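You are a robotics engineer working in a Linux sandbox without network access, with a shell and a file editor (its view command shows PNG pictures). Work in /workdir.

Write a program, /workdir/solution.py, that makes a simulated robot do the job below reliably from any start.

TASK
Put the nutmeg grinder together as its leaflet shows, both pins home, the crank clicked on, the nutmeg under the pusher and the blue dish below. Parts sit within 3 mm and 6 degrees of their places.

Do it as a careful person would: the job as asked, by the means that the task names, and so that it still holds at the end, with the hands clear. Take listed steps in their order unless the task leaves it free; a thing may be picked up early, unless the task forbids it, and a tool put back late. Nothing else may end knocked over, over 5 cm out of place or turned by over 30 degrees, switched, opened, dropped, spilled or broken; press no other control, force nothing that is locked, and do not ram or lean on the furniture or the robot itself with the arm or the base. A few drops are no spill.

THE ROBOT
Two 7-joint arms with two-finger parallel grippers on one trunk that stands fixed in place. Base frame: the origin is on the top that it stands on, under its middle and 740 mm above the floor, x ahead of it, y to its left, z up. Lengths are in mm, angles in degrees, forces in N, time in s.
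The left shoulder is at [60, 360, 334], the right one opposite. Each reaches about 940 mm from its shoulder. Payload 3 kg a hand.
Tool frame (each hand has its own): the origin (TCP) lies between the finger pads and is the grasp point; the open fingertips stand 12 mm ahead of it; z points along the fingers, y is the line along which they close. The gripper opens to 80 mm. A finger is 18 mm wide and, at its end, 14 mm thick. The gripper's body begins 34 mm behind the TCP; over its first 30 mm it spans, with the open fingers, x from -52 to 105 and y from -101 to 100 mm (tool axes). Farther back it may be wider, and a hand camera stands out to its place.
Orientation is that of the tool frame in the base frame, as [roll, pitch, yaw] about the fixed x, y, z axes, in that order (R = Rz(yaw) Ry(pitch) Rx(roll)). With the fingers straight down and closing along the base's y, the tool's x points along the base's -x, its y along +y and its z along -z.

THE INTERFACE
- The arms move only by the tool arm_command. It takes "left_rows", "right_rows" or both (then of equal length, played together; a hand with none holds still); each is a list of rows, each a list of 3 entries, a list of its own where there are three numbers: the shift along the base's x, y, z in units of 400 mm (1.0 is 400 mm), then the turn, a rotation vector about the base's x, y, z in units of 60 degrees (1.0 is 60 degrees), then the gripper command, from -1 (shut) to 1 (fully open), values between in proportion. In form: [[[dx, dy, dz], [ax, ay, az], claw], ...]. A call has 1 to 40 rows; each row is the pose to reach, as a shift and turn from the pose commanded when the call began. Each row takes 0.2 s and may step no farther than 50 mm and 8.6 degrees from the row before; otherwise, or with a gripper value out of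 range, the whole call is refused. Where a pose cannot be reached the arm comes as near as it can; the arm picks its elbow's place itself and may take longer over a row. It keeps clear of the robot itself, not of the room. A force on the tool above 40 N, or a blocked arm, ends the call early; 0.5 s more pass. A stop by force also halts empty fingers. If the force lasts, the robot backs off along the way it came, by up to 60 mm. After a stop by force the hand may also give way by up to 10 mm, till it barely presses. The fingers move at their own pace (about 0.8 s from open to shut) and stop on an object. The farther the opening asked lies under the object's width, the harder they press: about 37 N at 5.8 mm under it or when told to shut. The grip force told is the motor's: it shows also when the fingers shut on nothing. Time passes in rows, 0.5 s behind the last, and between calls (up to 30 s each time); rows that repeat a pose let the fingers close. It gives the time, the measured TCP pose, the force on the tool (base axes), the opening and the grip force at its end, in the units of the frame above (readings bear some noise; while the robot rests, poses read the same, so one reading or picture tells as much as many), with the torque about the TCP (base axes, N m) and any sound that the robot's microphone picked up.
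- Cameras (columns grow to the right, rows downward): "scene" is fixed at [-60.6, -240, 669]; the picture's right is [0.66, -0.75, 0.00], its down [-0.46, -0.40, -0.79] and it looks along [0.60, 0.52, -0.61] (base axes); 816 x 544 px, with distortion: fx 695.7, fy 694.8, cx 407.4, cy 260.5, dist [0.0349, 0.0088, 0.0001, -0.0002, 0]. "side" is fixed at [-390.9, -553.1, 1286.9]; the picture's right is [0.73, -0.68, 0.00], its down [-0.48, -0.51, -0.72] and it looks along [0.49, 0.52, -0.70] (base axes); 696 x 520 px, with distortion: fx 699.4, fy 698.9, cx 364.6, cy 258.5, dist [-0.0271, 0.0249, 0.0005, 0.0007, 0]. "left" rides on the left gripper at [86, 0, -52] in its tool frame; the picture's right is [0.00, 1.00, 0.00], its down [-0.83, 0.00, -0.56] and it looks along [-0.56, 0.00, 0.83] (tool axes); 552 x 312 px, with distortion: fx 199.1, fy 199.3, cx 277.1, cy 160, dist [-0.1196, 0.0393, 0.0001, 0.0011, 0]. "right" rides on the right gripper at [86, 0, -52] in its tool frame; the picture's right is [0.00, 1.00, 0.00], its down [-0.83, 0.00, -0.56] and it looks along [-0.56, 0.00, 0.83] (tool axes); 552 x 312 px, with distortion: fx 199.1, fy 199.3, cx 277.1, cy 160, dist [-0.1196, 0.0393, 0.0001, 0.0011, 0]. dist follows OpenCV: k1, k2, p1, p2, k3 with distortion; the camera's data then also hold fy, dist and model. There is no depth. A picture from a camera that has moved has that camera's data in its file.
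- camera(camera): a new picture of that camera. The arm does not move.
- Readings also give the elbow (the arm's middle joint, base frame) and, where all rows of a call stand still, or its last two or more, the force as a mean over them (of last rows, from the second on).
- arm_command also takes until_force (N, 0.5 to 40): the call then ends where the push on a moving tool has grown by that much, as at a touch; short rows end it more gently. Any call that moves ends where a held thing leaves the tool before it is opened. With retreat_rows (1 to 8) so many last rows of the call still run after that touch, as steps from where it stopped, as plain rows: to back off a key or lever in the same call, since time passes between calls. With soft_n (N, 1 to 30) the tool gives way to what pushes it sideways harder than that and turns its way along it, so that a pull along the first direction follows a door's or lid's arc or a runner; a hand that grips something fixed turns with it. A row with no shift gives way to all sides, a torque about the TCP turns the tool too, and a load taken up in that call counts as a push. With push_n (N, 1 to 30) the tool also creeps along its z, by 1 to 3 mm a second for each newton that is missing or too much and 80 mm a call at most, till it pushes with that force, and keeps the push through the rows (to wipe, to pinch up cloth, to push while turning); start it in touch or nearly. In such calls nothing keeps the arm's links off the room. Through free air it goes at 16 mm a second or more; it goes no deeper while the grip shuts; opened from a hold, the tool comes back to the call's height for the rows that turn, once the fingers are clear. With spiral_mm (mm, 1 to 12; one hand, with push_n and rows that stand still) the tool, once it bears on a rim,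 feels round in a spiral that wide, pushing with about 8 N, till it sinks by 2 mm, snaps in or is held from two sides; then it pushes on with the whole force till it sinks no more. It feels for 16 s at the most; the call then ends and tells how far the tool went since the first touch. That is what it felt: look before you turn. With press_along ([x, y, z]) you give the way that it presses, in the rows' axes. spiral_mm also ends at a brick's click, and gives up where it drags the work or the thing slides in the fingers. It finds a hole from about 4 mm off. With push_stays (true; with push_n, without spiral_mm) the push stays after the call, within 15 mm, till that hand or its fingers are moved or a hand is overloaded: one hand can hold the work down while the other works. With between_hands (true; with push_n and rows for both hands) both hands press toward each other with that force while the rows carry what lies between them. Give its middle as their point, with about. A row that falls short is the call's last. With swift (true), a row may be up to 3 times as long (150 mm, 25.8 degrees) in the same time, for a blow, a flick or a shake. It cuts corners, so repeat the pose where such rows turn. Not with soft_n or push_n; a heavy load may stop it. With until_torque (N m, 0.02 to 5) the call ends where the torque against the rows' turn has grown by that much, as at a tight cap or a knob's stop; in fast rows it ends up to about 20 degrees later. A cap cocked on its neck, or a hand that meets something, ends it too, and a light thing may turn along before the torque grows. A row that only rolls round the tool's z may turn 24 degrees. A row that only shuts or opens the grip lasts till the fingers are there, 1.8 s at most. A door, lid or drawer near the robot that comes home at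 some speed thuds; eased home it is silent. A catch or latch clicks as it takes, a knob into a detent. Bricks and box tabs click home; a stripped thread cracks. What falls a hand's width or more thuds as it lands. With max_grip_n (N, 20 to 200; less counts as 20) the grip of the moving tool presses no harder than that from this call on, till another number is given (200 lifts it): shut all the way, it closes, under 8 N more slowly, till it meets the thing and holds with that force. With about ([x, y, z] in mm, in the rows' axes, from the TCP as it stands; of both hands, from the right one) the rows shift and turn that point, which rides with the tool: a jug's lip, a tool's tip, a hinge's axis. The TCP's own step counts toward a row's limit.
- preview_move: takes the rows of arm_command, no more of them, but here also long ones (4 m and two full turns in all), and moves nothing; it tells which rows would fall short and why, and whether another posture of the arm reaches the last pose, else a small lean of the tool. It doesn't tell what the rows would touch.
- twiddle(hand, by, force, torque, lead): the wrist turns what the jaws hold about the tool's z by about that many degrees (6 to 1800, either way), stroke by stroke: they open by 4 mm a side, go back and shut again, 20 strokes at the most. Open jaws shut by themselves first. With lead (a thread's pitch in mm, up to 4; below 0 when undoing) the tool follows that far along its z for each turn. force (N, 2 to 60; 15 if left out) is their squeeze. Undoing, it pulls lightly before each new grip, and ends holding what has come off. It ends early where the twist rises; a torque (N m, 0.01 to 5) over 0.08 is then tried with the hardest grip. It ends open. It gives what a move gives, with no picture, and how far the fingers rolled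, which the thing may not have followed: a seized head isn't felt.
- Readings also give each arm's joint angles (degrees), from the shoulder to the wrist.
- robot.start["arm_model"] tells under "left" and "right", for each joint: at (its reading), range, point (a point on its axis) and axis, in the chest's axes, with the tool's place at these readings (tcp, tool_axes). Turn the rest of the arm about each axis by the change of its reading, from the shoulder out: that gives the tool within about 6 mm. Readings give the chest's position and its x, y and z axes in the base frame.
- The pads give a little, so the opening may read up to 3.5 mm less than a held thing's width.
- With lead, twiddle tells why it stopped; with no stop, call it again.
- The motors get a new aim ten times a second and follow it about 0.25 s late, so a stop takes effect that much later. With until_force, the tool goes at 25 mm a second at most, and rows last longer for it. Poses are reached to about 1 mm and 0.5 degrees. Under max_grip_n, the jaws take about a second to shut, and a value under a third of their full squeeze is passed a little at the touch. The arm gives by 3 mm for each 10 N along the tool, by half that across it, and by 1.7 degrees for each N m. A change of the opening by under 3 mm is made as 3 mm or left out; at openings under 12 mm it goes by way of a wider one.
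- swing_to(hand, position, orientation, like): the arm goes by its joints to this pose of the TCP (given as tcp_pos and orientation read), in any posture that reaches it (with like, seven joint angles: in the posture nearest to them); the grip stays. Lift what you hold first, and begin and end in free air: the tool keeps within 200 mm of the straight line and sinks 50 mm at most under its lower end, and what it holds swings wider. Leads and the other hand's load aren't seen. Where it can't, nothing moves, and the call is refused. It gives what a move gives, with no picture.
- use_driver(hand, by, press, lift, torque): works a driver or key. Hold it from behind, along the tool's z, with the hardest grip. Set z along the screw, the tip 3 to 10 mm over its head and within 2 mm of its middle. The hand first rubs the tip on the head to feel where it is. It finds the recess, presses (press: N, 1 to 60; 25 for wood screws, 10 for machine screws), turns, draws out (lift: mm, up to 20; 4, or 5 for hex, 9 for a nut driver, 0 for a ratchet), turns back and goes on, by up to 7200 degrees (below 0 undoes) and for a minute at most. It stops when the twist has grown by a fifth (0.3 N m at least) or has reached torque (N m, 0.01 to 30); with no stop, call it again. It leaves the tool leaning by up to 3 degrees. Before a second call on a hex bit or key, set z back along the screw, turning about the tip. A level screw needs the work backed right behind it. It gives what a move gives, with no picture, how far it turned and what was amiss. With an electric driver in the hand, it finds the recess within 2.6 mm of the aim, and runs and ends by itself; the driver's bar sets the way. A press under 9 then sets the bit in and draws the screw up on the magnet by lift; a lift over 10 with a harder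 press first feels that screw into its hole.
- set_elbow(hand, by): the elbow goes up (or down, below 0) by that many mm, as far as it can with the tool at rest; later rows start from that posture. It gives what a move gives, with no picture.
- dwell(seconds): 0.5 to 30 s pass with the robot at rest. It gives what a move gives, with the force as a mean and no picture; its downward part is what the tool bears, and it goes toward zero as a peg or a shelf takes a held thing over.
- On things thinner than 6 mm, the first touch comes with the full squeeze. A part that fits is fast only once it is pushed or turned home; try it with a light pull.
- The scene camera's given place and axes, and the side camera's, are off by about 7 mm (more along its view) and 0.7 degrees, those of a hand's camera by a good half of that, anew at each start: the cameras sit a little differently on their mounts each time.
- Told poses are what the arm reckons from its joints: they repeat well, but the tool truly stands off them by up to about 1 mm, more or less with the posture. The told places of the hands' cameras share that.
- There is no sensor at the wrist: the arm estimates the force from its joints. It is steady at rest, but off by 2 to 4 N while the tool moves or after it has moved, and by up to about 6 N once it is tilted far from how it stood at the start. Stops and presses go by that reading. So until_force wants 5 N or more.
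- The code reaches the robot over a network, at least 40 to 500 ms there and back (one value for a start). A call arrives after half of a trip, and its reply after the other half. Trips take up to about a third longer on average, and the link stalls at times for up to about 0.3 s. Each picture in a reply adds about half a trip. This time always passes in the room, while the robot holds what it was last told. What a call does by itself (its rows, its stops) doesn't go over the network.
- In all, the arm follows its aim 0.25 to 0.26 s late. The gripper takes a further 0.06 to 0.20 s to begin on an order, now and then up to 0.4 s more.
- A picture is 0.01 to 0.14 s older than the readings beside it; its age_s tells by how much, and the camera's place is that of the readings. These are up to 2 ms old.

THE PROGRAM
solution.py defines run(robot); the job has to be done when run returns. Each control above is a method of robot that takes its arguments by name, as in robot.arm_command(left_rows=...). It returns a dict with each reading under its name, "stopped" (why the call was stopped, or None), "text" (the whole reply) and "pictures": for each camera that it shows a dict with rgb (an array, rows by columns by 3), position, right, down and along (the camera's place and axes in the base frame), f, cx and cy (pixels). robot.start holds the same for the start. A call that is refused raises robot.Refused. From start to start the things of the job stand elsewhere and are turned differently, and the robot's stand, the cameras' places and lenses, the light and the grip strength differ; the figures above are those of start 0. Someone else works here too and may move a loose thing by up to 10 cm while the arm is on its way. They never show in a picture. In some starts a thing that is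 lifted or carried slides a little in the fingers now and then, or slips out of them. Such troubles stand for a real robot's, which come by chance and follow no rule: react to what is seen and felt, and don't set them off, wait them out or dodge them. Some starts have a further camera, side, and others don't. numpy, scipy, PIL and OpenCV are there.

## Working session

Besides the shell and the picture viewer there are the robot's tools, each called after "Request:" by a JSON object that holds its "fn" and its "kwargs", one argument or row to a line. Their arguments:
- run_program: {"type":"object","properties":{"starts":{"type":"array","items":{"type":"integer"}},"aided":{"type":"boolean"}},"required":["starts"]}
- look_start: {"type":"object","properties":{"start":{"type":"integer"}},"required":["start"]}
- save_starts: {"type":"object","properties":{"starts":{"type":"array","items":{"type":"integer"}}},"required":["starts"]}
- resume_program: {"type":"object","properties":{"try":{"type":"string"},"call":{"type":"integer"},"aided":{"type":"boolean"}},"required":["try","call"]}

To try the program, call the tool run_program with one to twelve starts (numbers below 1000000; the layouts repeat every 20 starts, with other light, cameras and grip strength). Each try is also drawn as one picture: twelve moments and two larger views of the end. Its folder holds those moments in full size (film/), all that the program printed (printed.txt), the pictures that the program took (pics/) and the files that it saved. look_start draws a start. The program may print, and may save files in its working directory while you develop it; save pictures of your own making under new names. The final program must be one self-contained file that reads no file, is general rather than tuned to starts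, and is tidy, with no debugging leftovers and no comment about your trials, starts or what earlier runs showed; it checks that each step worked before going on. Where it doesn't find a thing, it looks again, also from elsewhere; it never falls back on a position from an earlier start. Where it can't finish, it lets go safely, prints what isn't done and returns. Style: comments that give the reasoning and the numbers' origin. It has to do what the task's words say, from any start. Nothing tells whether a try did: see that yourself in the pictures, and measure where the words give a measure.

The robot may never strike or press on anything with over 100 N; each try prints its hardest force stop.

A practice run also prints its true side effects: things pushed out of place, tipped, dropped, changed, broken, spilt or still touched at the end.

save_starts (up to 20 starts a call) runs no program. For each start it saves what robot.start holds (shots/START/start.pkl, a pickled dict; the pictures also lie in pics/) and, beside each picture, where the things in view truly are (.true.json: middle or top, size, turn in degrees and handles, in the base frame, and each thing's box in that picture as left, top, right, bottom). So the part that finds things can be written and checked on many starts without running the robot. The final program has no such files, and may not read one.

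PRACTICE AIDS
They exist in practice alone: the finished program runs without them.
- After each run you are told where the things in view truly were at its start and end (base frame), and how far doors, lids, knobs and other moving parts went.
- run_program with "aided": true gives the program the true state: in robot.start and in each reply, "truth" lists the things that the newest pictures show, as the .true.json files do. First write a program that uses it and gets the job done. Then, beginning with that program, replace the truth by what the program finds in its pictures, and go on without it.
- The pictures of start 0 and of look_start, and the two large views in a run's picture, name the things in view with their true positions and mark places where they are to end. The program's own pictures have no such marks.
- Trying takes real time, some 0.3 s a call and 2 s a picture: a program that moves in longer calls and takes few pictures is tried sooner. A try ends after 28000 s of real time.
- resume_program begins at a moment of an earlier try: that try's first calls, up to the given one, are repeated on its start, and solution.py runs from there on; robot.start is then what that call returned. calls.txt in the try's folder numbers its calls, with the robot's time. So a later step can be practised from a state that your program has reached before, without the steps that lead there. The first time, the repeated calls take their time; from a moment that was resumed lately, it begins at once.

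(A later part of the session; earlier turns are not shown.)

```bash
cd /workdir; cat src/h_plan.py
```

```text
# ---------------------------------------------------------------------------
# Planning: which hand takes a part how, and where the base has to stand for that
# ---------------------------------------------------------------------------

# The leaflet's steps 2 to 11: the part, what takes it, its pose on that, the way in, how deep it goes in,
# and how far short of home the hand may let go of it (a drum that sticks out farther tips in the housing's
# mouth). The pins come from the base's label side (-y).
Seat = namedtuple("Seat", "taker pose way depth shorts")
SEATS = {
    "column": Seat("base", TR(SOCKET_X, 0, 16), -UP, 23, (0,)),
    "pin1": Seat("base", TR(SOCKET_X, -22, 29) @ RX(-90), EYE4[1, :3], 49, (0, 8, 16)),
    "housing": Seat("column", TR(0, 0, 56.5), -UP, 23.5, (0,)),
    "pin2": Seat("housing", TR(0, -22, 10.5) @ RX(-90), EYE4[1, :3], 49, (0, 8, 16)),
    "drum": Seat("housing", TR(41, 0, AXLE_Z) @ RZ(180) @ RY(90), -EYE4[0, :3], 72, (19,)),
    "crank": Seat("housing", TR(-51.8, 0, AXLE_Z) @ RZ(90) @ RX(90), EYE4[0, :3], 17, (0,)),
    "chute": Seat("housing", TR(0, 0, 81), -UP, 12, (0,)),
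    "nutmeg": Seat("chute", TR(0, 0, -7.5), -UP, 50, (48,)),
    "pusher": Seat("chute", TR(0, 0, 13.5), -UP, 28.5, (11,)),
    "dish": Seat("base", TR(RECESS_X, 0, 12), -UP, 4, (0,)),
}
HANGING = TR(-51.8, 0, AXLE_Z) @ RY(90)     # the crank on the housing once it is let go
PUSHED = ("pin1", "pin2", "drum")           # these go the last of their way before the fingertips
BALL = TR(55.5, 0, -14)                     # the ball on the crank


def lean(heading, tilt):
    """The tool pointing down, turned about the upright, its fingers tilted toward its camera's side."""
    return RZ(heading) @ RY(tilt) @ DOWN


def grasps(frame, headings, width, best, ahead=0.0, most=65, cost=0):
    """Tool poses round a point of a part, which lies `ahead` of the TCP; the width there; what each costs."""
    return [(frame @ lean(heading, tilt) @ TR(0, 0, -ahead), width, cost + abs(tilt - best) / 15)
            for heading in headings for tilt in range(-most, most + 1, 5)]


# The points are high enough for the fingertips (12 to 15 mm under the TCP) to clear what is below.
GRASPS = {
    # Closing along the base, the pads bear its weight's lever; across it, it would swing between them.
    "base": grasps(TR(SOCKET_X, 0, 32), (90, 270), 43.7, 0, most=20),
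    "column": grasps(TR(0, 0, 70), SQUARE, 30, 10),
    "pin": grasps(RX(90) @ TR(0, -17.5, 8), (270,), 18, 35) + grasps(RX(90) @ TR(0, -17.5, 8), (90,), 18, -60),
    # The housing is taken by its collar or by its ends; where room is short, by one side of its ends.
    "housing": (grasps(TR(0, 0, 86), (0, 180), 45.2, 10) + grasps(TR(-2, 0, 79), (90, 270), 54, 10)
                + [grasp for y in (19, -19) for grasp in grasps(TR(-2, y, 71), (90, 270), 54, 0, most=15, cost=5)]),
    "drum": grasps(RY(-90) @ TR(17, 0, 1), (180,), 45.4, 35) + grasps(RY(-90) @ TR(17, 0, 1), (0,), 45.4, -20),
    # The crank is taken by its ball, with one finger's side against its arm (15.2 mm wide). Without that
    # backing it would turn in the fingers, and sit askew, when it is pressed on.
    "crank": [(RX(-90 * up) @ TR(55.5, up * (9.3 / np.cos(a) + 7.6 * np.tan(abs(a))), 0) @ lean(heading, np.degrees(a))
               @ TR(0, 0, -3.5), 27.6, abs(a * up * (180 - heading) / 90 - 0.2) * 4)
              for up in (1, -1) for heading in (90, 270) for a in np.radians(range(-42, 43, 6))],
    "chute": grasps(TR(0, 0, 32), SQUARE, 36, 5),
    "nutmeg": grasps(TR(0, 0, 11), ROUND, 22, 0, 6, 30),
    # Held by its round knob, the pusher may turn in the fingers, so its square body is preferred.
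    "pusher": grasps(TR(0, 0, 33), SQUARE, 27.5, 5) + grasps(TR(0, 0, 50), ROUND, 23, 5, 4, 50, cost=4),
    "dish": grasps(TR(0, 0, 23.4), ROUND, 56, -20, 7, 40),
}
GRASPS = {name: sorted((grasp for grasp in table if distance(placed(grasp[0][None], HAND), SHAPES[name].solids, table=False) > 0),
                       key=lambda grasp: grasp[2]) for name, table in GRASPS.items()}


def pinches(point, width, axis):
    """Tool poses all round a point of a part, closing along its x, y or z (0, 1, 2). Near the table, the point
    has to lie toward the fingertips."""
    return [(TR(*point) @ (RZ(90), EYE4, RX(90))[axis] @ RY(angle) @ RZ(flip) @ TR(0, 0, -ahead), width, 3 + ahead / 8)
            for angle in range(0, 360, 10) for flip in (0, 180) for ahead in (0, 4, 8)]


# Just to be moved or stood up, a part can be taken wherever it has two faces in parallel.
PINCHES = {
    "base": [], "nutmeg": [],
    "column": [((0, 0, z), 30, axis) for z in (70, 50) for axis in (0, 1)],
    "pin": [((0, 0, -11), 18, 0), ((0, 0, 30), 6, 0)],
    "housing": [((0, 0, z), width, axis) for z, width in ((86, 45.2), (10, 44)) for axis in (0, 1)]
    + [((-2, 0, z), 54, 0) for z in (79, 28)] + [((x, 0, AXLE_Z), 56.4, 1) for x in (14, -18)],
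    "drum": [((0, 0, z), 45.4, 0) for z in (17, 36, 56)],
    "crank": [((0, 0, 11), 22, 2), ((55.5, 0, -11.6), 32.4, 2), ((0, 0, 11), 28, 1), ((0, 0, 16), 28, 0)]
    + [((55.5, 0, -14), 27.6, axis) for axis in (0, 1)],
    "chute": [((0, 0, z), 36, 0) for z in (32, 21)],
    "pusher": [((0, 0, z), 27.5, 0) for z in (30, 14)] + [((0, 0, 50), 23, 0)],
    "dish": [((0, 0, z), 56, 0) for z in (23.4, 18)],
}


def all_holds(name):
    """The grasps, and the pinches in which only the pads come near the part: poses, widths and costs."""
    solids = SHAPES[name].solids
    table = [hold for pinch in PINCHES[name] for hold in pinches(*pinch)
             if distance(placed(hold[0][None], np.vstack([HAND, finger_balls(hold[1] + 5)])), solids, table=False) > 0]
    return tuple(np.array(column) for column in zip(*GRASPS[name] + table))


HOLDS = {name: all_holds(name) for name in GRASPS}

GOOD = 8.0                  # mm of air, or degrees of joint room, beyond which more is no use
GAPE, SLACKEN = 20.0, 10.0  # how much wider than a part the fingers stand to take it, and to let it go
BACK, LIFT = 40.0, 20.0     # mm of straight way before a grasp, and of straight lift after it

# Where a part is to be let go, the way in, the length of that way, and what this choice costs.
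Goal = namedtuple("Goal", "pose way length cost seat short")
# `lying` is the part's pose as the grasp counts it.
Plan = namedtuple("Plan", "name worth margin arm grasp width lying goal")


def goals_for(name, places):
    seat = SEATS[name]
    way = places[seat.taker][:3, :3] @ seat.way
    # The crank goes on with its arm to either side, level or aslant; let go, it swings down.
    turns = [(side + a, abs(a) / 30) for a in (0, 20, -20, 40, -40, 60, -60) for side in (0, 180)] if name == "crank" else [(0, 0)]
    return [Goal(shifted(places[seat.taker] @ seat.pose @ RZ(a), -way * short), way, seat.depth - short,
                 cost + (short - seat.shorts[0]) / 4, seat.pose @ RZ(a), short) for a, cost in turns for short in seat.shorts]


def goal_on_table(T):
    return Goal(T, -UP, 0.0, 0.0, None, 0)


def entry(goal):
    """The shift from a goal to where the free move ends and the way in begins."""
    return -goal.way * (goal.length + 12) + UP * 5 * (goal.way[2] < -0.5)


def margins(arm, stages, width, solids, swivel=0):
    """For each of many choices, the least margin over a move. Each stage is a stack of poses, and is joined
    to the first by a straight line."""
    least = np.where(stages[0][:, 2, 2] < -0.2, GOOD, -99.0)       # no hand gets under a part on a table
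    for T in arm.barred:
        for poses in stages:
            alike = np.einsum("nij,ij->n", poses[:, :3, :3], T[:3, :3]) > 1 + 2 * np.cos(np.radians(7))
            least[alike & (np.linalg.norm(poses[:, :3, 3] - T[:3, 3], axis=1) < 15)] = -99
    postures = np.zeros((len(stages), len(least), 7))
    for q, poses in zip(postures, stages):
        k = np.nonzero(least > 0)[0]
        q[k], room = arm.chain.solve(poses[k], swivel)
        # On a straight line, the arm cannot change over to another posture.
        steady = np.abs(q[k] - postures[0, k]).max(1, initial=0) < 40
        least[k] = np.minimum(least[k], np.where(steady, room - JOINT_ROOM + arm.daring, -99))
    # Fingers have to come close to things, so a millimetre there counts as four.
    for q in postures:
        k = np.nonzero(least > 0)[0]
        least[k] = np.minimum(least[k], arm.clearance(q[k], width, solids, far=GOOD, fingers=4) + arm.daring)
    for poses in stages[1:] if len(least) else ():
        for part in np.linspace(0, 1, int(gap(stages[0][0], poses[0])[0] / 12) + 2)[1:-1]:
            k = np.nonzero(least > 0)[0]
            tool = stages[0][k] + part * (poses[k] - stages[0][k])
            least[k] = np.minimum(least[k], arm.hand_clearance(tool, width, solids, far=GOOD, fingers=4) + arm.daring)
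    return least


def plan_takes(arm, T, width, solids):
    """For a stack of grasps, the margin, and the elbow's swivel that gives it; an odd posture counts a quarter."""
    stages = [T, T @ TR(0, 0, -BACK), TR(0, 0, LIFT) @ T]
    rated = np.array([margins(arm, stages, min(width + GAPE, 80), solids, swivel) / (4 if swivel else 1) for swivel in arm.swivels])
    alone = distance(placed(T, finger_balls(width)), solids, 1, table=False) > 0     # nothing else between the fingers
    return np.where(alone, rated.max(0), -99), np.array(arm.swivels)[rated.argmax(0)]


def is_laid_out(name, T):
    """Whether a part rests flat, with the same side up as at first. The crank may lie on either side."""
    ups = np.array([lying[2, :3] for lying, _ in LYING[name][:1 + (name == "crank")]])
    return (alike_poses(name, T)[:, 2, :3] @ ups.T).max() > np.cos(np.radians(3.5))


def aslant(T):
    """What grasps cost: a part is best taken with the fingers closing level, and not far from upright."""
    return 10 * np.abs(T[..., 2, 1]) + (1 + T[..., 2, 2])


def plan_move(arm, name, places, goals, enough=np.inf):
    """The best way for one hand to bring a part to one of the goals, or None. Cheap grasps are tried first.
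    A part that has no place counts as lying wherever that suits the grasp."""
    if name in places and not is_laid_out(name, places[name]):
        return None
    table, alike = GRASPS[kind(name)], alike_poses(name, places[name]) if name in places else LYING[name][0][0][None]
    solids, best, known = solids_of(places, but=[name]) + arm.other.as_solids(arm.other.parked), None, {}
    for first in range(0, len(table), 24):
        G, widths, costs = (np.array(column) for column in zip(*table[first:first + 24]))
        if best and (best.worth >= GOOD - costs[0] or best.margin >= enough):
            break
        for width in set(widths):
            for goal in goals:
                k = np.nonzero((widths == width) & (GOOD - costs - goal.cost > (best.worth if best else -99)))[0]
                T = goal.pose @ G[k]
                put = margins(arm, [T, pose(entry(goal)) @ T, T @ TR(0, 0, -BACK)], width + SLACKEN, solids)
                k, put = k[put > 0], put[put > 0]
                if not len(k):
                    continue
                T = (alike[:, None] @ G[k]).reshape(-1, 4, 4)
                # Symmetry brings the same tool pose up again and again, so each is rated once.
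                keys = [S.round(2).tobytes() for S in T + 1000]
                new = list({key: i for i, key in enumerate(keys) if key not in known}.values())
                if new:
                    N = T[new]
                    rated = plan_takes(arm, N, width, solids)[0] if name in places else distance(placed(N, HAND), [], GOOD)
                    known.update(zip([keys[i] for i in new], rated))
                margin = np.minimum(np.reshape([known[key] for key in keys], (len(alike), -1)), put)
                worth = np.where(margin > 0, margin - costs[k] - goal.cost - aslant(T).reshape(margin.shape), -99)
                i, j = np.unravel_index(worth.argmax(), worth.shape)
                if worth[i, j] > (best.worth if best else -99):
                    best = Plan(name, worth[i, j], margin[i, j], arm, G[k[j]], width, alike[i], goal)
    return best


Push = namedtuple("Push", "worth margin arm pose opening")


def ranked(arm, poses, costs, margin, opening):
    return [Push(margin[k] - costs[k], margin[k], arm, poses[k], opening) for k in np.argsort(costs - margin) if margin[k] > 0]


def plan_pushes(arm, name, places, short):
    """All ways for a hand to push a pin or the drum home with the fingertips' leading edge, best first. A pin
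    is pushed with shut fingers, 2 mm over its axis; on the drum's rim (radius 20 to 25 mm) they stand 30 mm
    apart, and the hand may roll about the drum."""
    seat, opening = SEATS[name], 30 if name == "drum" else 0
    frame = (places[seat.taker] @ pose(seat.pose[:3, 3]) @ RZ(np.degrees(np.arctan2(seat.way[1], seat.way[0])))
             @ (EYE4 if name == "drum" else TR(-22, 0, 2)))
    choices = [(frame @ RX(roll) @ lean(heading, side * tilt) @ TR(-9 * side, 0, -12), abs(roll) / 60 + abs(tilt - 40) / 20)
               for roll in (range(-90, 91, 15) if name == "drum" else (0,))
               for heading, side in ((180, 1), (0, -1)) for tilt in range(8, 76, 6)]
    T, costs = (np.array(column) for column in zip(*choices))
    solids = solids_of(places, but=[name]) + arm.other.as_solids(arm.other.parked)
    return ranked(arm, T, costs, margins(arm, [T, pose(-frame[:3, 0] * (short + 25)) @ T], opening, solids), opening)


def plan_turns(arm, places, spin):
    """All ways for a hand to take the drum's rim (50.5 mm across) and turn it by the motion `spin`, best first."""
    middle = places["housing"] @ TR(43, 0, AXLE_Z)
    choices = [(middle @ RX(roll) @ lean(heading, side * tilt), abs(roll) / 60 + abs(tilt - 35) / 20)
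               for roll in range(-60, 61, 10) for heading, side in ((0, 1), (180, -1)) for tilt in range(15, 66, 5)]
    T, costs = (np.array(column) for column in zip(*choices))
    solids = solids_of(places, but=["drum"]) + arm.other.as_solids(arm.other.parked)
    stages = [S @ back for S in (T, spin @ T) for back in (EYE4, TR(0, 0, -BACK))]
    return ranked(arm, T, costs, margins(arm, stages, 50.5 + GAPE, solids), 50.5 + GAPE)


def best_of(plans):
    return max(filter(None, plans), key=lambda plan: plan.worth, default=None)


def backstop(arm, T, pushes):
    """Of the pushes on the drum, the best beside the arm that holds the crank at the tool pose T."""
    helper, q = arm.other, arm.chain.solve([T, T @ TR(0, 0, -BACK)])[0]
    postures = helper.chain.solve([push.pose for push in pushes])[0]
    air = helper.clearance(postures, 30, arm.as_solids(q[0]), far=GOOD) + arm.daring
    return best_of(push._replace(worth=push.worth - max(push.margin - a, 0), margin=min(push.margin, a))
                   for push, a in zip(pushes, air) if a > 0)


def built_up_to(name, places):
    """The places as they will be when it is this part's turn."""
    places = dict(places)
    for earlier, seat in list(SEATS.items())[:list(SEATS).index(name)]:
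        places[earlier] = places[seat.taker] @ (HANGING if earlier == "crank" else seat.pose)
    return places


def with_push(plan, push):
    """A plan is only as good as the push that goes with it."""
    lost = push and max(plan.margin - push.margin, 0)
    return push and plan._replace(worth=plan.worth - lost, margin=plan.margin - lost)


def plan_step(arms, name, places, enough=np.inf):
    """The best plan for one of the leaflet's steps, or None. The first arm, which stands in front of the
    work, is preferred."""
    best, goals = None, goals_for(name, places)
    for arm, cost in zip(arms, (0, 3)):
        pushes = plan_pushes(arm.other, "drum", places, 0) if name == "crank" else None
        for some in [goals] if pushes is None else [[goal] for goal in goals if pushes]:
            if best and (best.worth >= GOOD - cost - some[0].cost or best.margin >= enough):
                break
            plan = plan_move(arm, name, places, some, enough)
            if plan and pushes:
                plan = with_push(plan, backstop(arm, plan.goal.pose @ plan.grasp, pushes))
            best = best_of([best, plan and plan._replace(worth=plan.worth - cost)])
    if best and name in PUSHED:
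        return with_push(best, best_of(push for arm in arms for push in plan_pushes(arm, name, places, best.goal.short + 2)))
    return best


LOOSE = ("column", "housing", "crank", "chute", "nutmeg", "pusher", "dish")     # these stand on the bare table
HARDEST_FIRST = ("pin1", "pin2", "dish", "crank", "drum", "housing", "column", "chute", "pusher", "nutmeg")
UNDOABLE, ONE_MOVE = 50.0, 4.0      # what it costs if a step can't be done, and to move a part once more


def without(places, names):
    return {name: T for name, T in places.items() if name not in names}


def has_air(name, poses, places):
    return air_round(name, poses, places, 11) > 10


def table_spots(name, places, yaws, step):
    """Poses of a part that are surely on the table: within the outline of the things that stand on it."""
    feet = np.vstack([apply(T, SHAPES[n].tri.reshape(-1, 3)) for n, T in places.items()])
    table = cv2.convexHull(feet[feet[:, 2] < 12, :2].astype(np.float32))
    x, y = np.round(places[name][:2, 3])
    inset = {"base": 50, "drum": 40, "crank": 32, "pin": 25}.get(kind(name), 15)     # keeps all its feet inside
    return np.array([TR(x + i, y + j, 0) @ RZ(yaw) @ LYING[name][0][0]
                     for i in range(-20 * step, 20 * step, step) for j in range(-20 * step, 20 * step, step)
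                     if cv2.pointPolygonTest(table, (x + i, y + j), True) > inset for yaw in yaws])


def lack(arms, names, places, floor=UNDOABLE, undoable=UNDOABLE):
    """What these steps lack of a fair margin, summed up. The sum ends once it has passed `floor`."""
    total = 0.0
    for name in sorted(names, key=HARDEST_FIRST.index):
        if total >= floor:
            break
        plan = plan_step(arms, name, built_up_to(name, places), enough=3)
        # The dish goes in close under the housing wherever the base stands.
        total += max((1 if name == "dish" else 3) - plan.margin, 0) if plan else undoable
    return total


def rate_holds(arm, name, T, places, among=True, taking=True):
    """For each hold on a part at T, the margin with which a hand takes it or lets it go, and the alike pose that
    gives this margin."""
    G, widths, _ = HOLDS[kind(name)]
    solids, alike = solids_of(places, but=[name]) + arm.other.as_solids(arm.other.parked), alike_poses(name, T)
    tool = alike[:, None] @ G
    usable = among & (np.abs(tool[..., 2, 1]) < 0.4) & (tool[..., 2, 2] < -0.2) & (tool[..., 2, 3] > 12)
    margin = np.full(usable.shape, -99.0)
    for width in set(widths[usable.any(0)]):
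        k = usable & (widths == width)
        # Symmetry brings the same tool pose up again and again, so each is rated once.
        _, first, again = np.unique((tool[k].reshape(-1, 16) + 1000).round(2), True, True, axis=0)
        S = tool[k][first]
        rated = (plan_takes(arm, S, width, solids)[0] if taking else
                 margins(arm, [S, TR(0, 0, 17) @ S, S @ TR(0, 0, -BACK)], width + SLACKEN, solids))
        margin[k] = rated[again.ravel()]
    best = (margin - aslant(tool) * (margin > 0) / 99).argmax(0)
    return margin[best, np.arange(len(G))], alike[best]


def plan_shifts(arms, name, spots, places):
    """Yields how a part is moved, for each of the spots on the table that it can be moved to."""
    G, widths, costs = HOLDS[kind(name)]
    takes = [(arm, *rate_holds(arm, name, places[name], places)) for arm in arms]
    for T in spots:
        for arm, take, lying in takes if has_air(name, T, places)[0] else ():
            put, there = rate_holds(arm, name, T, places, take > 0, False)
            margin = np.minimum(take, put)
            worth = np.where(margin > 0, margin - costs - aslant(lying @ G) - aslant(there @ G), -99)
            k = worth.argmax()
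            if margin[k] > 0:
                yield Plan(name, worth[k], margin[k], arm, G[k], widths[k], lying[k], goal_on_table(there[k]))
                break


def plan_shift(arms, name, T, places):
    return next(plan_shifts(arms, name, [T], places), None)


# Let go in these poses, a dish that lay upside down and a crank that lay on its hub fall over to the better.
TIPPING = {"dish": laid("dish", (RX(100), 360)), "crank": laid("crank", (RX(-110), 360), (RX(110), 360))}


def plan_stopover(arms, name, spots, goals, places):
    """No one hold brings the part to any of the goals. So it is first laid down, turned or tipped, on a roomy one
    of the spots, where it can be taken with a hold that does; if need be, twice."""
    roomy = spots[np.argsort(-air_round(name, spots, without(places, ["rest"]), 90), kind="stable")[[0, 4, 8]]]
    poses = np.array([pose(T[:3, 3] * [1, 1, 0]) @ RZ(yaw) @ lying for T in roomy
                      for lying, period in LYING[name] + TIPPING.get(name, []) for yaw in range(0, period, 30)])
    poses = poses[has_air(name, poses, places)]
    rated = np.array([rate_holds(arms[0], name, T, places)[0] for T in poses])
    onward = np.max([rate_holds(arms[0], name, T, places, taking=False)[0] for T in goals], 0)
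    for _ in range(2):
        worth = np.minimum(rated, onward).max(1)
        plan = next(plan_shifts(arms, name, poses[np.argsort(-worth)[:(worth > 0).sum()]], places), None)
        if plan:
            return plan
        onward = np.minimum(rated, worth[:, None]).max(0)
    return None


def plan_site(arms, places):
    """Where the base should stand, or None if it may stay. Drum and crank come from its two ends and the pins
    from its front, so the leaflet is best behind it. Loose parts can be cleared away, at a cost."""
    base, front, bare = places["base"], yaw_of(places["leaflet"]), without(places, LOOSE)
    sites = table_spots("base", places, front + np.arange(-45, 46, 15), 20)
    sites = sites[has_air("base", sites, bare)]
    costs = (ONE_MOVE * (1 + sum(~has_air("base", sites, {name: places[name]}) for name in LOOSE))
             + [gap(T, base)[0] / 100 + abs(wrap(yaw_of(T) - front)) / 30 for T in sites])
    best, least = None, UNDOABLE
    for tries, (cost, T) in enumerate([(0.0, base)] + sorted(zip(costs, sites), key=lambda site: site[0])):
        if cost >= least - 1 or (tries > 60 and least < UNDOABLE):
            break
        cost += lack(arms, SEATS, {**bare, "base": T}, least - cost)
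        if cost < least and (T is base or plan_shift(arms, "base", T, bare)):
            covered = [name for name in LOOSE if not has_air("base", T, {name: places[name]})[0]]
            cost += lack(arms, SEATS, {**without(places, covered), "base": T}, least - cost, ONE_MOVE)
            if cost < least:
                best, least = None if T is base else T, cost
    return best


def blockers(doable, places, loose):
    """The fewest loose parts that must go elsewhere for something to become doable; None if that won't do."""
    gone = list(loose)
    if not doable(without(places, gone)):
        return None
    for name in loose:
        if doable(without(places, set(gone) - {name})):
            gone.remove(name)
    return gone


def plan_aside(arms, doable, places, steps, site):
    """A move of a loose part that brings something nearer to being doable, and spoils none of the steps that
    are left, for which the base will stand on `site`; or None."""
    gone = blockers(doable, places, sorted(steps, key=lambda name: name in LOOSE)) or []
    for name in gone:
        def can_be_taken(places):
            return any(rate_holds(arm, name, places[name], places)[0].max() > 0 for arm in arms)

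        def can_follow(step, T):
            later = {**without(places, gone), name: T, "base": site}
            return lack(arms, [step], without(later, [name] if T is None else [])) < UNDOABLE

        def will_do(T):
            return (can_follow(name, T) and doable({**without(places, gone), name: T})
                    and all(can_follow(step, T) for step in kept))

        if not can_be_taken(places):
            plan = plan_aside(arms, can_be_taken, places, [step for step in steps if step != name], site)
            if plan:
                return plan
            continue
        spots = table_spots(name, places, range(0, LYING[name][0][1], 45), 30)
        spots = spots[has_air(name, spots, places) & has_air(name, spots, {"base": site})]
        # The left hand is most at ease some 450 mm from its shoulder, and the tower needs 150 mm round it. A
        # little chance keeps the tries from crowding on one place.
        costs = (np.abs(np.linalg.norm(spots[:, :2, 3] - arms[0].chain.shoulder[:2], axis=1) - 450) / 3
                 + np.maximum(150 - np.linalg.norm(spots[:, :3, 3] - apply(site, [SOCKET_X, 0, 0]), axis=1), 0)
                 + 60 * np.random.default_rng(0).random(len(spots)))
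        kept = [step for step in steps if step == name or can_follow(step, None)]
        spots = spots[np.argsort(costs)[:250]]
        plan = next((plan for plan in plan_shifts(arms, name, spots, places) if will_do(plan.goal.pose)), None)
        goals = [] if plan else list(islice(filter(will_do, spots), 8))
        plan = plan_stopover(arms, name, spots, goals, places) if goals else plan
        if plan:
            return plan
    return None


# The hand camera in the tool frame, as the robot's description gives it.
CAMERA = TR(86, 0, -52) @ RY(-34) @ RZ(90)


def plan_views(arm, places, point, heading, slope, reach):
    """The best tool poses from which the camera sees a point, from about `reach` mm away, looking along `heading`
    and `slope` degrees downward. The point lies above the picture's middle, clear of the fingers."""
    choices = [(pose(point) @ RZ(heading + turned) @ RY(90 + min(slope + steeper, 90)) @ RZ(roll - 90)
                @ TR(0, 0, -reach - farther) @ RX(-10) @ inv(CAMERA),
                abs(turned) / 12 + steeper / 8 + farther / 25 + abs(roll) / 200)
               for turned in (0, -20, 20, -45, 45) for steeper in (0, 12, 25) for farther in (0, 40, 90)
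               for roll in range(-180, 180, 45)]
    T, costs = (np.array(column) for column in zip(*choices))
    q, room = arm.chain.solve(T)
    k = np.nonzero(room > JOINT_ROOM + 3)[0]
    solids = solids_of(places, but=[arm.load]) + arm.other.as_solids()
    air = arm.clearance(q[k], 80, solids, arm.load_balls(), 25)
    k, air = k[air > 10], air[air > 10]
    return T[k[np.argsort(costs[k] - air / 5)[:3]]]
```

```bash
cd /workdir; cat src/b_parts.py src/d_space.py; sed -n 392,400p src/i_job.py; cat dev/drop.py dev/p5.py dev/dbg.py; cat dev/t51.py
```

```text
# ---------------------------------------------------------------------------
# The parts. Sizes were measured in close-up pictures; they are those of the edges as a camera sees
# them, which bevels draw in by some tenths of a mm.
# ---------------------------------------------------------------------------


class Shape:
    """A thing's surface (what it hides), its edges (what is seen of it) and its bulk (what may be hit)."""

    def __init__(self):
        self.tri = np.zeros((0, 3, 3))
        self.edges = np.zeros((0, 13))      # point, direction, the two faces' normals, whether it is sharp
        self.solids = []                    # pose, half sizes, whether it is round about its z

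    def loft(self, rings, T=EYE4):
        """Joins rings of points by faces. The rings run up the outside and down the inside."""
        G = np.array([apply(T, ring) for ring in rings])
        H = np.roll(G, -1, 1)
        N = unit(np.cross(H[1:] - G[:-1], G[1:] - H[:-1]))
        tri = np.concatenate([np.stack([G[:-1], H[:-1], H[1:]], 2), np.stack([G[:-1], H[1:], G[1:]], 2)])
        tri = tri.reshape(-1, 3, 3)
        area = np.linalg.norm(np.cross(tri[:, 1] - tri[:, 0], tri[:, 2] - tri[:, 0]), axis=1)
        self.tri = np.vstack([self.tri, tri[area > 1e-6]])
        for i in range(len(G) - 1):
            for j in range(G.shape[1]):
                self.edge(G[i, j], G[i + 1, j], N[i, j], N[i, j - 1])
                if i:
                    self.edge(G[i, j], H[i, j], N[i - 1, j], N[i, j])
        return self

    def edge(self, a, b, n1, n2, sharp=False):
        length = np.linalg.norm(b - a)
        if length > 0.3:
            n = max(1, int(round(length / 2.5)))
            points = a + (np.arange(n)[:, None] + 0.5) / n * (b - a)
            rest = np.r_[(b - a) / length, n1, n2, sharp or n1 @ n2 < 0.8]
            self.edges = np.vstack([self.edges, np.c_[points, np.tile(rest, (n, 1))]])

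    def turned(self, profile, T=EYE4, sides=32):
        a = np.arange(sides) * 2 * np.pi / sides
        return self.loft([np.c_[r * np.cos(a), r * np.sin(a), z + 0 * a] for r, z in profile], T)

    def square(self, profile, T=EYE4):
        return self.loft([[[r, r, z], [-r, r, z], [-r, -r, z], [r, -r, z]] for r, z in profile], T)

    def block(self, low, high, T=EYE4):
        middle, half = (np.array(high) + low) / 2, (np.array(high) - low) / 2
        return self.square([(0, -1), (1, -1), (1, 1), (0, 1)], T @ pose(middle, np.diag(half)))

    def plate(self, x, y, z, corner):
        a = np.radians(np.arange(24) % 6 * 18 + np.arange(24) // 6 * 90)
        mid = np.radians(45 + np.arange(24) // 6 * 90)
        rim = np.c_[np.sign(np.cos(mid)) * (x - corner) + corner * np.cos(a),
                    np.sign(np.sin(mid)) * (y - corner) + corner * np.sin(a)]
        return self.loft([np.c_[rim * k, h + 0 * a] for k, h in ((0, 0), (1, 0), (1, z), (0, z))])

    def ball(self, r, T):
        return self.turned([(r * np.sin(a), -r * np.cos(a)) for a in np.linspace(0, np.pi, 11)], T, 20)

    def hole(self, r, T):
        """The rim of a hole in a flat face."""
        sides = max(12, int(r * 2.4))
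        a = np.arange(sides + 1) * 2 * np.pi / sides
        P = apply(T, np.c_[np.cos(a), np.sin(a), 0 * a] * r / np.cos(np.pi / sides))
        for i in range(sides):
            self.edge(P[i], P[i + 1], T[:3, 2], T[:3, 2], True)
        return self

    def cross_holes(self, x, half, z):
        return self.hole(3.35, TR(x, half, z) @ RX(-90)).hole(3.35, TR(x, -half, z) @ RX(90))

    def bulk(self, half, T, is_round=False):
        self.solids.append((T, np.array(half, float), is_round))
        return self


SOCKET_X, RECESS_X = -34.0, 32.0        # along the base, from its middle
AXLE_Z = 52.8                           # the drum's axis over the housing's foot


def make_shapes():
    """Standing parts have their origin under their middle; pin, drum and crank have their axis along z."""
    s = {name: Shape() for name in ("base", "column", "housing", "pin", "drum", "crank", "chute", "nutmeg",
                                    "pusher", "dish", "rest", "leaflet")}
    (s["base"].plate(74.8, 51.7, 15.4, 10)
     .square([(21.85, 14), (21.85, 38.4), (15.6, 38.4), (15.6, 14)], TR(SOCKET_X, 0, 0))
     .cross_holes(SOCKET_X, 21.85, 28.8).hole(23.6, TR(RECESS_X, 0, 15.5))
     .bulk((75, 52, 8), TR(0, 0, 8)).bulk((22, 22, 12), TR(SOCKET_X, 0, 27)))
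    (s["column"].square([(0, 0), (13.7, 0), (14.9, 1.3), (14.9, 78.5), (13.7, 79.8), (0, 79.8)])
     .cross_holes(0, 14.9, 13).cross_holes(0, 14.9, 67).bulk((15, 15, 40), TR(0, 0, 40)))
    axle = TR(0, 0, AXLE_Z) @ RY(90)
    (s["housing"].square([(0, 0), (21.9, 0), (21.9, 26), (0, 26)]).cross_holes(0, 21.9, 10.5)
     .square([(22.6, 68), (22.6, 92.4), (18.6, 92.4), (18.6, 81), (0, 81)])
     .turned([(0, -28.8), (28.1, -28.8), (28.1, 24.8), (23.5, 24.8), (23.5, -25), (0, -25)], axle, 48)
     .hole(8.2, axle @ TR(0, 0, -28.8) @ RY(180))
     .bulk((22.6, 22.6, 46.5), TR(0, 0, 46.5)).bulk((28.2, 28.2, 27), axle @ TR(0, 0, -2), True))
    # The pin's origin lies in its head's inner face.
    (s["pin"].square([(0, -22), (7.4, -22), (9, -20.4), (9, -1.6), (7.4, 0), (0, 0)])
     .turned([(3, 0), (3, 45.5), (1.3, 49), (0, 49)], sides=16)
     .bulk((9, 9, 11), TR(0, 0, -11)).bulk((3, 3, 24.5), TR(0, 0, 24.5), True))
    # The drum's origin lies in its rim's outer face.
    (s["drum"].turned([(0, 60), (20.1, 60), (20.1, 0), (25.25, 0), (25.25, 5.7), (22.7, 5.7), (22.7, 64.4),
                       (0, 64.4)], sides=48).turned([(7.5, 64.4), (7.5, 86.2), (6.2, 87.7), (0, 87.7)], sides=20)
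     .bulk((25.4, 25.4, 3), TR(0, 0, 3), True).bulk((23, 23, 32.5), TR(0, 0, 32.5), True)
     .bulk((7.5, 7.5, 12), TR(0, 0, 76), True))
    # The crank's origin lies in its hub's closed end; its arm runs along x.
    (s["crank"].turned([(0, 0), (14, 0), (14, 22), (8.1, 22), (8.1, 5), (0, 5)])
     .block((10, -7.6, 0), (62.8, 7.6, 4.6)).ball(13.8, TR(55.5, 0, -14))
     .bulk((14, 14, 11), TR(0, 0, 11), True).bulk((27, 8, 2.5), TR(36, 0, 2.5))
     .bulk((14, 14, 13), TR(56, 0, -13), True))
    (s["chute"].square([(14.5, 0), (17.9, 0), (17.9, 41.3), (14.5, 41.3), (14.5, 0)])
     .bulk((18, 18, 21), TR(0, 0, 21)))
    s["nutmeg"].ball(10.9, TR(0, 0, 11)).bulk((11, 11, 11), TR(0, 0, 11), True)
    (s["pusher"].square([(0, 0), (13.75, 0), (13.75, 36.3), (0, 36.3)])
     .turned([(7.7, 36), (7.7, 41), (11.45, 44.2), (11.45, 55.7), (7, 59.9), (0, 59.9)], sides=24)
     .bulk((14, 14, 19), TR(0, 0, 19)).bulk((12, 12, 12), TR(0, 0, 48), True))
    (s["dish"].turned([(0, 0), (20.7, 0), (28.1, 23.4), (26.1, 23.4), (18.7, 2), (0, 2)], sides=48)
     .bulk((28, 28, 12), TR(0, 0, 12), True))
    # The rest is a board with a hole to hang it by, two forks for the pins and two rails for the drum.
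    (s["rest"].plate(124.8, 54.8, 9.6, 10).hole(6, TR(-100, 28, 9.7)).bulk((125, 55, 10), EYE4)
     .bulk((35, 6, 10.5), TR(-40, 5, 10.5)).bulk((25, 18, 10.5), TR(68, 0, 10.5)))
    # The leaflet's origin lies under the middle of its foot edge. It leans back by 30 degrees, and the wall
    # stands behind its prop.
    (s["leaflet"].block((-210, 0, 0), (210, 2, 300), TR(0, 0, 5) @ RX(-30))
     .bulk((212, 60, 158), RX(-30) @ TR(0, 57, 153)).bulk((900, 100, 900), TR(0, 295, 0)))
    s["pin1"] = s["pin2"] = s["pin"]
    return s


SHAPES = make_shapes()
SQUARE, ROUND = range(0, 360, 90), range(0, 360, 30)
# Turns that leave a part as it was.
ALIKE = {
    "column": [RZ(a) @ end for a in (0, 180) for end in (EYE4, TR(0, 0, 80) @ RX(180))],
    "chute": [RZ(a) @ end for a in SQUARE for end in (EYE4, TR(0, 0, 41.7) @ RX(180))],
    "pin": [RZ(a) for a in SQUARE], "pusher": [RZ(a) for a in SQUARE],
    "drum": [RZ(a) for a in ROUND], "nutmeg": [RZ(a) for a in ROUND], "dish": [RZ(a) for a in ROUND],
}


def kind(name):
    return name.rstrip("12")


def alike_poses(name, T):
    return T @ np.array(ALIKE.get(kind(name), [EYE4]))


def finger_shape(width):
    """What the fingers may hide in their hand's picture, in the tool frame, drawn a little too large."""
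    shape = Shape()
    for side in (1, -1):
        shape.loft([[[x, side * (width / 2 + y), z] for x, y in ((h, b), (-h, b), (-h, a), (h, a))][::side]
                    for h, a, b, z in ((0, 12, 12, -45), (14, 1, 30, -45), (11.5, -1, 17, -10), (11, -1, 15, 14),
                                       (0, 7, 7, 14))])
    return shape


# ---------------------------------------------------------------------------
# Clearance: the moving arm is a set of balls, what it may hit a set of blocks and cylinders
# ---------------------------------------------------------------------------


def skin(low, high, step, margin):
    """Balls of radius `margin` all over a block's surface."""
    axes = [np.linspace(a, b, int(np.ceil(abs(b - a) / step)) + 1) for a, b in zip(low, high)]
    P = np.stack(np.meshgrid(*axes), -1).reshape(-1, 3)
    P = P[(np.isclose(P, low) | np.isclose(P, high)).any(1)]
    return np.c_[P, np.full(len(P), margin)]


def rod(a, b, radius, n):
    return np.c_[np.linspace(a, b, n), np.full(n, radius)]


def placed(T, balls):
    """Balls as they lie at each pose of a stack."""
    out = np.empty(T.shape[:-2] + balls.T.shape, np.float32)
    out[..., :3, :], out[..., 3, :] = T[..., :3, :3] @ balls.T[:3] + T[..., :3, 3:], balls.T[3]
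    return np.swapaxes(out, -1, -2)


# The gripper's body narrows toward the fingers; the camera stands out on its +x side and a plug on its
# -x side. Each keeps 4 mm of air.
HAND = np.vstack([skin((-22, -101, -60), (22, 101, -34), 13, 4), rod((0, -78, -78), (0, 78, -78), 37, 9),
                  skin((-52, -16, -100), (-30, 16, -44), 14, 4),
                  skin((64, -21, -72), (105, 21, -34), 14, 4), rod((30, 0, -95), (70, 0, -65), 16, 4),
                  rod((0, 0, -120), (0, 0, -150), 52, 2), rod((30, 30, -135), (-30, 30, -135), 50, 3),
                  rod((30, -30, -135), (-30, -30, -135), 50, 3)])
WRIST_LINK = np.vstack([rod((-WRIST, 0, 50), (-WRIST, 0, -35), 58, 3), rod((-WRIST, 0, 0), (0, 0, 0), 62, 3)])
FOREARM = np.vstack([rod((0, 0, -270), (0, 0, 0), 68, 6), rod((0, -65, -90), (0, -65, 0), 55, 3),
                     rod((0, 65, -90), (0, 65, 0), 55, 3)])
ELBOW = np.vstack([rod((0, -50, 0), (0, 50, 0), 72, 3), rod((-CRANKED, 0, -150), (-CRANKED, 0, -60), 70, 2)])
SHOULDER = np.vstack([rod((0, -55, 0), (0, 55, 0), 68, 3), rod((0, 0, 60), (0, 0, 110), 68, 2)])


@lru_cache(maxsize=200)
def finger_balls(width):
    """Fingers are 18 mm wide and 14 mm thick at the tip, and thicker toward the body."""
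    half = np.vstack([skin((-9, width / 2, -8), (9, width / 2 + 14, 12), 7, 1),
                      skin((-10, width / 2 + 4, -34), (10, width / 2 + 24, -18), 10, 1.5)])
    return np.vstack([half, half * [1, -1, 1, 1]])


def load_balls(name, T):
    """A carried part, T being its pose in the tool frame."""
    return np.vstack([placed(T @ S, skin(-half, half, 14, 1)) for S, half, _ in SHAPES[name].solids])


def solids_of(places, but=()):
    return [(T @ S, half, is_round) for name, T in places.items() if name not in but
            for S, half, is_round in SHAPES[name].solids]


def distance(balls, solids, far=40.0, table=True):
    """The least distance (`far` at most) from each set of balls in a stack to the solids and the table."""
    balls = np.ascontiguousarray(np.swapaxes(balls, 1, 2))
    P, radius = balls[:, :3], balls[:, 3:]
    low, high = (P - radius).min(2), (P + radius).max(2)
    least = np.minimum(low[:, 2], far) if table else np.full(len(balls), float(far))
    if solids:
        T, half = (np.array([solid[k] for solid in solids], np.float32) for k in (0, 1))
        extent = (np.abs(T[:, :3, :3]) @ half[..., None])[..., 0] + far
        near = ((low[:, None] < T[:, :3, 3] + extent) & (high[:, None] > T[:, :3, 3] - extent)).all(2)
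        for k in np.nonzero(near.any(0))[0]:
            i = near[:, k]
            x, y, z = np.abs(T[k, :3, :3].T @ (P[i] - T[k, :3, 3:])).swapaxes(0, 1)
            if solids[k][2]:
                x, y = np.sqrt(x * x + y * y), 0 * y
            x, y, z = x - half[k, 0], y - half[k, 1], z - half[k, 2]
            inside = np.minimum(np.maximum(np.maximum(x, y), z), 0)
            outside = np.sqrt(np.maximum(x, 0) ** 2 + np.maximum(y, 0) ** 2 + np.maximum(z, 0) ** 2)
            least[i] = np.minimum(least[i], (outside + inside - radius[i, 0]).min(1))
    return least.astype(float)


def air_round(name, poses, places, far):
    """The air between a part, at each of some poses, and the other things."""
    return distance(placed(np.reshape(poses, (-1, 4, 4)), load_balls(name, EYE4)), solids_of(places, but=[name]), far, False)
        arm.settle(poses[0])
        arm.rows([S for A, B in zip(poses, poses[1:]) for S in line(A, B, 1, 1) + [B]], until_force=8)
        dbg("  corner", self.reply["stopped"], untwist(inv(corner) @ arm.T @ inv(T) @ corner).round(1))
        return True

    def choose(self, planner):
        """The best of the hand poses that a planner gives for either arm, or None."""
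        for resort in [0] * 6 + [1] * 6:
            self.dare(resort)
# dev only: lets go of each part once on its way to the seat
import random
_rng=random.Random(int(_time.time()*1000));DROP={n for n in SEATS if _rng.random()<DROP_P}
_insert=Job.insert
def _insert2(self,plan):
    arm=plan.arm
    if plan.name in DROP:
        DROP.remove(plan.name);T=shifted(plan.goal.pose@inv(arm.grip),entry(plan.goal));arm.other.park();high=shifted(T,UP*SLIDE);T=high if arm.can_be_at(high) else T
        way=arm.way_to(T)
        if way is not None and not arm.swivel:
            poses=thinned(arm.T,list(arm.chain.frames(way)[3]),25);k=_rng.randrange(len(poses))+1
            arm.follow(poses[:k]);dbg('DROP',plan.name,k,len(poses),middle_of(plan.name,arm.T@arm.grip).round())
            arm.rows([arm.T]*3,arm.held_width+6);arm.rows([arm.T]*3,0);self.reply['stopped']='left the tool';arm.check_load()
    return _insert(self,plan)
Job.insert=_insert2
DROP_P=0.5
import pickle,time as _time,traceback as _tb,copy as _copy
STATES={}
LOG=[];TRUTH={};LAST=[''];OUT=[None]
def dbg(*a):
    if OUT[0] is None:OUT[0]=open('dbg.txt','w')
    print(*a,flush=True,file=OUT[0])
    if not str(a[0]).startswith(' '):LAST[0]=' '.join(map(str,a[:2]))
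def dbg_call(j,control,args,r):
    j.calls=getattr(j,'calls',0)+1
    STATES[j.calls]=_copy.deepcopy(dict(job={k:v for k,v in vars(j).items() if k not in('robot','reply','arms','left','right')},
        arms=[{k:(vars(v) if k=='mount' else v) for k,v in vars(a).items() if k not in('job','robot','chain','other')} for a in j.arms],q=[a.read('joint angles') for a in j.arms]))
    if r.get('stopped') and 'until_force' not in args:dbg('   stop:',control,r['stopped'])
    for l in r['text'].split('\n'):
        if 'heard' in l or 'short' in l:dbg('   #',j.calls,l[:200])
def dbg_look(a,r):
    TRUTH['now']=r.get('truth')
    p=r['pictures'][a.hand];LOG.append((f"{getattr(a.job,'calls',0)} {LAST[0]}",{k:p[k] for k in('position','right','down','along','f','fy','cx','cy','dist','rgb')},a.T,a.width,dict(a.job.places),a.load,a.grip,a.mount.fix.copy()));dbg(f'  [look {len(LOG)-1} call {a.job.calls} t {a.job.reply["time"]:.0f}]')
def dbg_truth(j):
    dbg('found',{n:(T[:2,3].round().tolist(),round(yaw_of(T))) for n,T in j.places.items()})
def dbg_end(j):
    pickle.dump(LOG,open('log.pkl','wb'));pickle.dump(STATES,open('states.pkl','wb'));dbg('cpu',round(_time.process_time()))
MID={'pin':(0,0,13.5),'column':(0,0,40),'housing':(-2,0,46.5),'drum':(0,0,44),'chute':(0,0,21),'nutmeg':(0,0,11),'pusher':(0,0,30),'dish':(0,0,12),'base':(0,0,20),'crank':(28,0,-2)}
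def true_mid(name,near):
    key={'drum':'grating','base':'iron'}.get(kind(name),kind(name))
    c=[np.array(t['centre'],float) for t in (TRUTH.get('now') or []) if key in t['name']]
    return min(c,key=lambda p:np.linalg.norm(p-near)) if c else None
def dbg_held(a):
    mine=apply(a.T@a.grip,MID[kind(a.load)]);t=true_mid(a.load,mine)
    if t is not None:dbg('     truth-mine',(t-mine).round(1),'truth in tool',apply(inv(a.T),t).round(1))
def dbg_seen(j,name):
    mine=apply(j.places[name],MID[kind(name)]);t=true_mid(name,mine)
    if t is not None:dbg('     truth-mine',name,(t-mine).round(1))

_run=run;_J=[];_init=Job.__init__
def _init2(self,robot):_init(self,robot);_J.append(self)
Job.__init__=_init2
def run(robot):
    try:_run(robot)
    except Exception:dbg_end(_J[0]);raise
def dbg_true(name,near):
    key={'drum':'grating','base':'iron'}.get(kind(name),kind(name))
    for t in TRUTH.get('now') or []:
        if key in t['name']:dbg('  TRUE',name,t['centre'],'yaw',t['yaw'],'tilt',t.get('tilt'),t.get('foot_top_z'))
from cl import *
import time
MID={'pin':(0,0,13.5),'column':(0,0,40),'housing':(-2,0,46.5),'drum':(0,0,44),'chute':(0,0,21),'nutmeg':(0,0,11),'pusher':(0,0,30),'dish':(0,0,12),'base':(0,0,20),'crank':(28,0,-2)}
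def show(name,b):return f"{b.score:.2f} {apply(b.T,MID[kind(name)]).round(0)} t{np.degrees(np.arccos(b.T[2,2].clip(-1,1))):.0f}"
if __name__=='__main__':
  E=events(sys.argv[1]);cache={}
  for i in map(int,sys.argv[2:]):
    e=E[i];name=e['name']
    if e['run'] not in cache:cache={e['run']:load(e['run'])}
    L=cache[e['run']];V=[L[k][1] for k in e['looks']];P=without(L[e['looks'][-1]][2],[name])
    V[0].mount.sharpness=[l[1].mount.sharpness[0] for l in L[:9]]
    for v in V:v.mount=V[0].mount
    S=Slices(V,e['point'][:2]-120,e['point'][:2]+120,1.5);t=time.time()
    a=candidates(name,S,P,flat_poses(name));t1=time.time();lp=leaning_poses(name);b=candidates(name,S,P,lp,4)
    print(i,e['run'],name,[(t[0].tolist(),t[2]) for t in e['true']],f'\n   flat {t1-t:.0f}s',[show(name,x) for x in a[:2]],f'\n   lean {len(lp)} {time.time()-t1:.0f}s',[show(name,x) for x in b[:2]],b and round(painted(name,b[0].T,V,others(P)),1),flush=True)
```

```bash
cd /workdir; cat dev/sub.py dev/d.sh; grep -n "40 N\|stop:" -B12 -A6 $(ls -d runs/056* 2>/dev/null | head -0) /dev/null; ls; dev/d.sh 056_36 | grep -n "stop:" -B10 -A8 | head -70
```

```text
def sub(f,*pairs):
    s=open('/workdir/src/'+f).read()
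    for a,b in pairs:
        assert s.count(a)==1,(f,a,s.count(a))
        s=s.replace(a,b)
    open('/workdir/src/'+f,'w').write(s)
def cut(f,start,end,new):
    s=open('/workdir/src/'+f).read();assert s.count(start)==1,(start,s.count(start));a=s.index(start);b=s.index(end,a) if end else len(s)
    open('/workdir/src/'+f,'w').write(s[:a]+new+s[b:])
#!/bin/bash
# dev/d.sh RUN_START [from-pattern] [to-pattern]: short log, or the full one between patterns
f=runs/$(printf %03d $((10#${1%_*})))_start${1#*_}/dbg.txt
if [ -z "$2" ]; then grep -v '^cal\|push \|\[look\|  grinder\|  part\|truth-mine\|^found\|  before\|  grip\|  still\|would fall\|  down\|  stands\|  click False\|   way' $f | awk '!/^  load/ && (!/^  stayed/ || /SLID/)' | sed 's/^\(take [a-z0-9]* [a-z]* [0-9.]* [0-9]*\).*/\1/; s/^\(  peck [0-9]* [A-Za-z]* [-0-9.]*\).*/\1/; s/^  click True \([0-9.]*\).*/  click \1/' | cut -c1-150 | awk '/^  /{printf " |%s",substr($0,2);next}{printf "\n%s",$0}'; echo; else sed -n "/$2/,/${3:-^cpu}/p" $f | grep -v '  push \|would fall' | cut -c1-170; fi
bak
dev
pics
runs
shots
solution.py
src
start0
1-
2-take housing left 3.4 0 | stayed 0.34 202 SLID
3:take base left 6.4 0 |  stop: arm_command stopped in row 1 (left hand): the force on the tool passed its limit at 40 N (the readings are from after the stop); the commande
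4-take column left 8.0 0 | peck 0 True 0.1 | seen column 0.59 [0.7 0.3 0.5] 219.8
5-done column [0.7 0.3 0.5] 219.8
6-take pin1 left 4.6 0
7-DROP pin1 12 13 [358. 279.  63.]
8-TROUBLE pin1 the pin1 slipped out of the fingers 143
9-locate pin1 [(np.float64(0.5), [362.0, 146.0, 22.0]), (np.float64(0.36), [408.0, 272.0, 10.0]), (np.float64(0.34), [326.0, 113.0, 23.0]), (np.float64( | close [362. 146.  22.] 3 [(np.float64(0.49), [362.0, 146.0, 20.0]), (np.float64(0.43), [360.0, 146.0, 11.0]), (np.float64(0.36), [325.0, 109.0, 6.0] | TRUE pin1 [362.0, 136.0, 19.0] yaw 1.0 tilt 90 [10.0, 28.0] | TRUE pin1 [366.0, 272.0, 16.0] yaw 36.0 tilt 102 [0.0, 32.0]
10-refound pin1 [362.2, 122.4, 19.0] [-88.7, 0.2, -0.1]
11-TROUBLE pin1 the hands have no room for it 169
```

```bash
cd /workdir; grep -n "take base" -A22 runs/056_start36/dbg.txt | cut -c1-260; grep -h "  down" runs/05[0-6]_*/dbg.txt -B8 | grep -A8 "take base\|load base" | grep down | cut -c1-150 | head -40
```

```text
34:take base left 6.4 0 [424.4, 325.3, 32.0] [180.0, -20.0, -112.3] -> [359.0, 338.1, 32.0] [180.0, -20.0, 89.9]
35-  [look 15 call 71 t 148]
36-  before [-0.5  0.1  0.  -0.  -0.   0. ] 0.66 444
37-  grip 43.9 [-1.5  1.   0.2] [  5.7  16.7  -1.5 151.7  48.5  26.1  25.5]
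38-  [look 16 call 79 t 158]
39-  load base [-0.2  0.4 -0.2 -0.1 -0.1 -0.1] 0.56 410 43.9
40-     truth-mine [ 0.9  0.3 -0.2] truth in tool [-4.8 33.9 10.9]
41-  [look 17 call 81 t 159]
42-  stayed 0.97 360 
43-  load base [-0.3  0.4 -0.2 -0.  -0.1  0.1] 0.59 405 43.9
44-     truth-mine [ 0.6 -0.6 -1.1] truth in tool [-4.4 33.8 12.2]
45-   way left 8 44
46-  down [393.1, 336.8, 1.0] [-0.5, 0.1, -0.6] [  0.2   0.8 -16.1]
47-   stop: arm_command stopped in row 1 (left hand): the force on the tool passed its limit at 40 N (the readings are from after the stop); the commanded pose is now the measured one
48-  [look 18 call 89 t 178]
49-  stands [-1.5 -1.3  0.   0.  -0.  -0.5] 0.61
50-take column left 8.0 0 [197.7, 104.9, 70.0] [-180.0, -20.0, 153.5] -> [357.5, 337.1, 86.0] [180.0, -20.0, 179.3]
51-  [look 19 call 93 t 183]
52-  before [ 0.1  0.4  0.  -0.   0.   0.1] 0.55 170
53-  grip 29.8 [-0.8 -2.  -0.9] [ 31.8   2.8  26.5 163.6  17.6  32.4  15.4]
54-  [look 20 call 101 t 192]
55-  load column [-0.1  0.1 -0.1  0.  -0.   0.1] 0.59 136 29.8
56-     truth-mine [ 0.1 -0.3 -0. ] truth in tool [-11.   -0.6  27.6]
  down [346.3, 346.6, 0.4] [-0.0, 0.0, 14.9] [ -0.5   1.4 -15. ]
  down [388.5, 351.8, 0.6] [-0.6, -0.1, 2.2] [ -1.7   1.3 -17.6]
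  down [339.9, 310.1, 0.6] [-0.2, 0.1, -0.1] [ -1.2  -3.  -10.4]
  down [339.7, 349.5, -0.1] [0.1, -0.3, 15.1] [  1.1   1.2 -13.2]
  down [440.5, 375.5, 0.2] [-0.2, -0.0, 16.9] [  0.   -1.4 -14.4]
  down [398.4, 492.8, 0.1] [-0.1, 0.1, 3.0] [ -1.3   0.4 -15.9]
  down [420.1, 332.0, 0.7] [-0.4, -0.1, -2.4] [  1.2  -1.8 -13.4]
  down [388.0, 353.0, 0.5] [-0.1, -0.0, 1.8] [-1.7  0.4 -5.9]
  down [472.0, 355.8, 0.1] [0.1, -0.1, -0.6] [ -2.1   0.  -10.8]
  down [393.1, 336.8, 1.0] [-0.5, 0.1, -0.6] [  0.2   0.8 -16.1]
  down [434.1, 277.7, 0.3] [-0.1, -0.1, 0.4] [ -0.3   0.2 -13.5]
  down [445.6, 391.4, 0.4] [0.0, 0.0, -0.4] [ -1.5  -0.3 -16.6]
  down [436.4, 344.9, 0.7] [0.1, -0.2, -0.1] [ -0.9   0.3 -10. ]
```

```bash
cd /workdir; sed -n 78,95p runs/056_start36/calls.txt | cut -c1-300; grep -h "force stop" runs/05[0-6]_*/printed.txt | head -5; ls runs/056_start36; grep -n "   stop:" runs/05[0-6]*/dbg.txt | cut -c1-200
```

```text
78 157.7 s arm_command
79 157.7 s camera
80 159.4 s arm_command
81 159.5 s camera
82 163.1 s arm_command
83 166.5 s arm_command
84 168.9 s arm_command
85 175.1 s arm_command
86 175.9 s arm_command
87 176.9 s arm_command
88 178.4 s arm_command
89 178.5 s camera
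90 179.9 s preview_move
91 180.0 s preview_move
92 183.4 s arm_command
93 183.5 s camera
94 184.6 s arm_command
95 185.6 s arm_command
calls.txt
dbg.txt
film
film.png
log.pkl
pics
printed.txt
solution.py
states.pkl
runs/051_start5/dbg.txt:764:   stop: arm_command stopped in row 4 (left hand): the held thing left the tool; the commanded pose is now the measured one
runs/056_start36/dbg.txt:47:   stop: arm_command stopped in row 1 (left hand): the force on the tool passed its limit at 40 N (the readings are from after the stop); the commanded pose is now the meas
```

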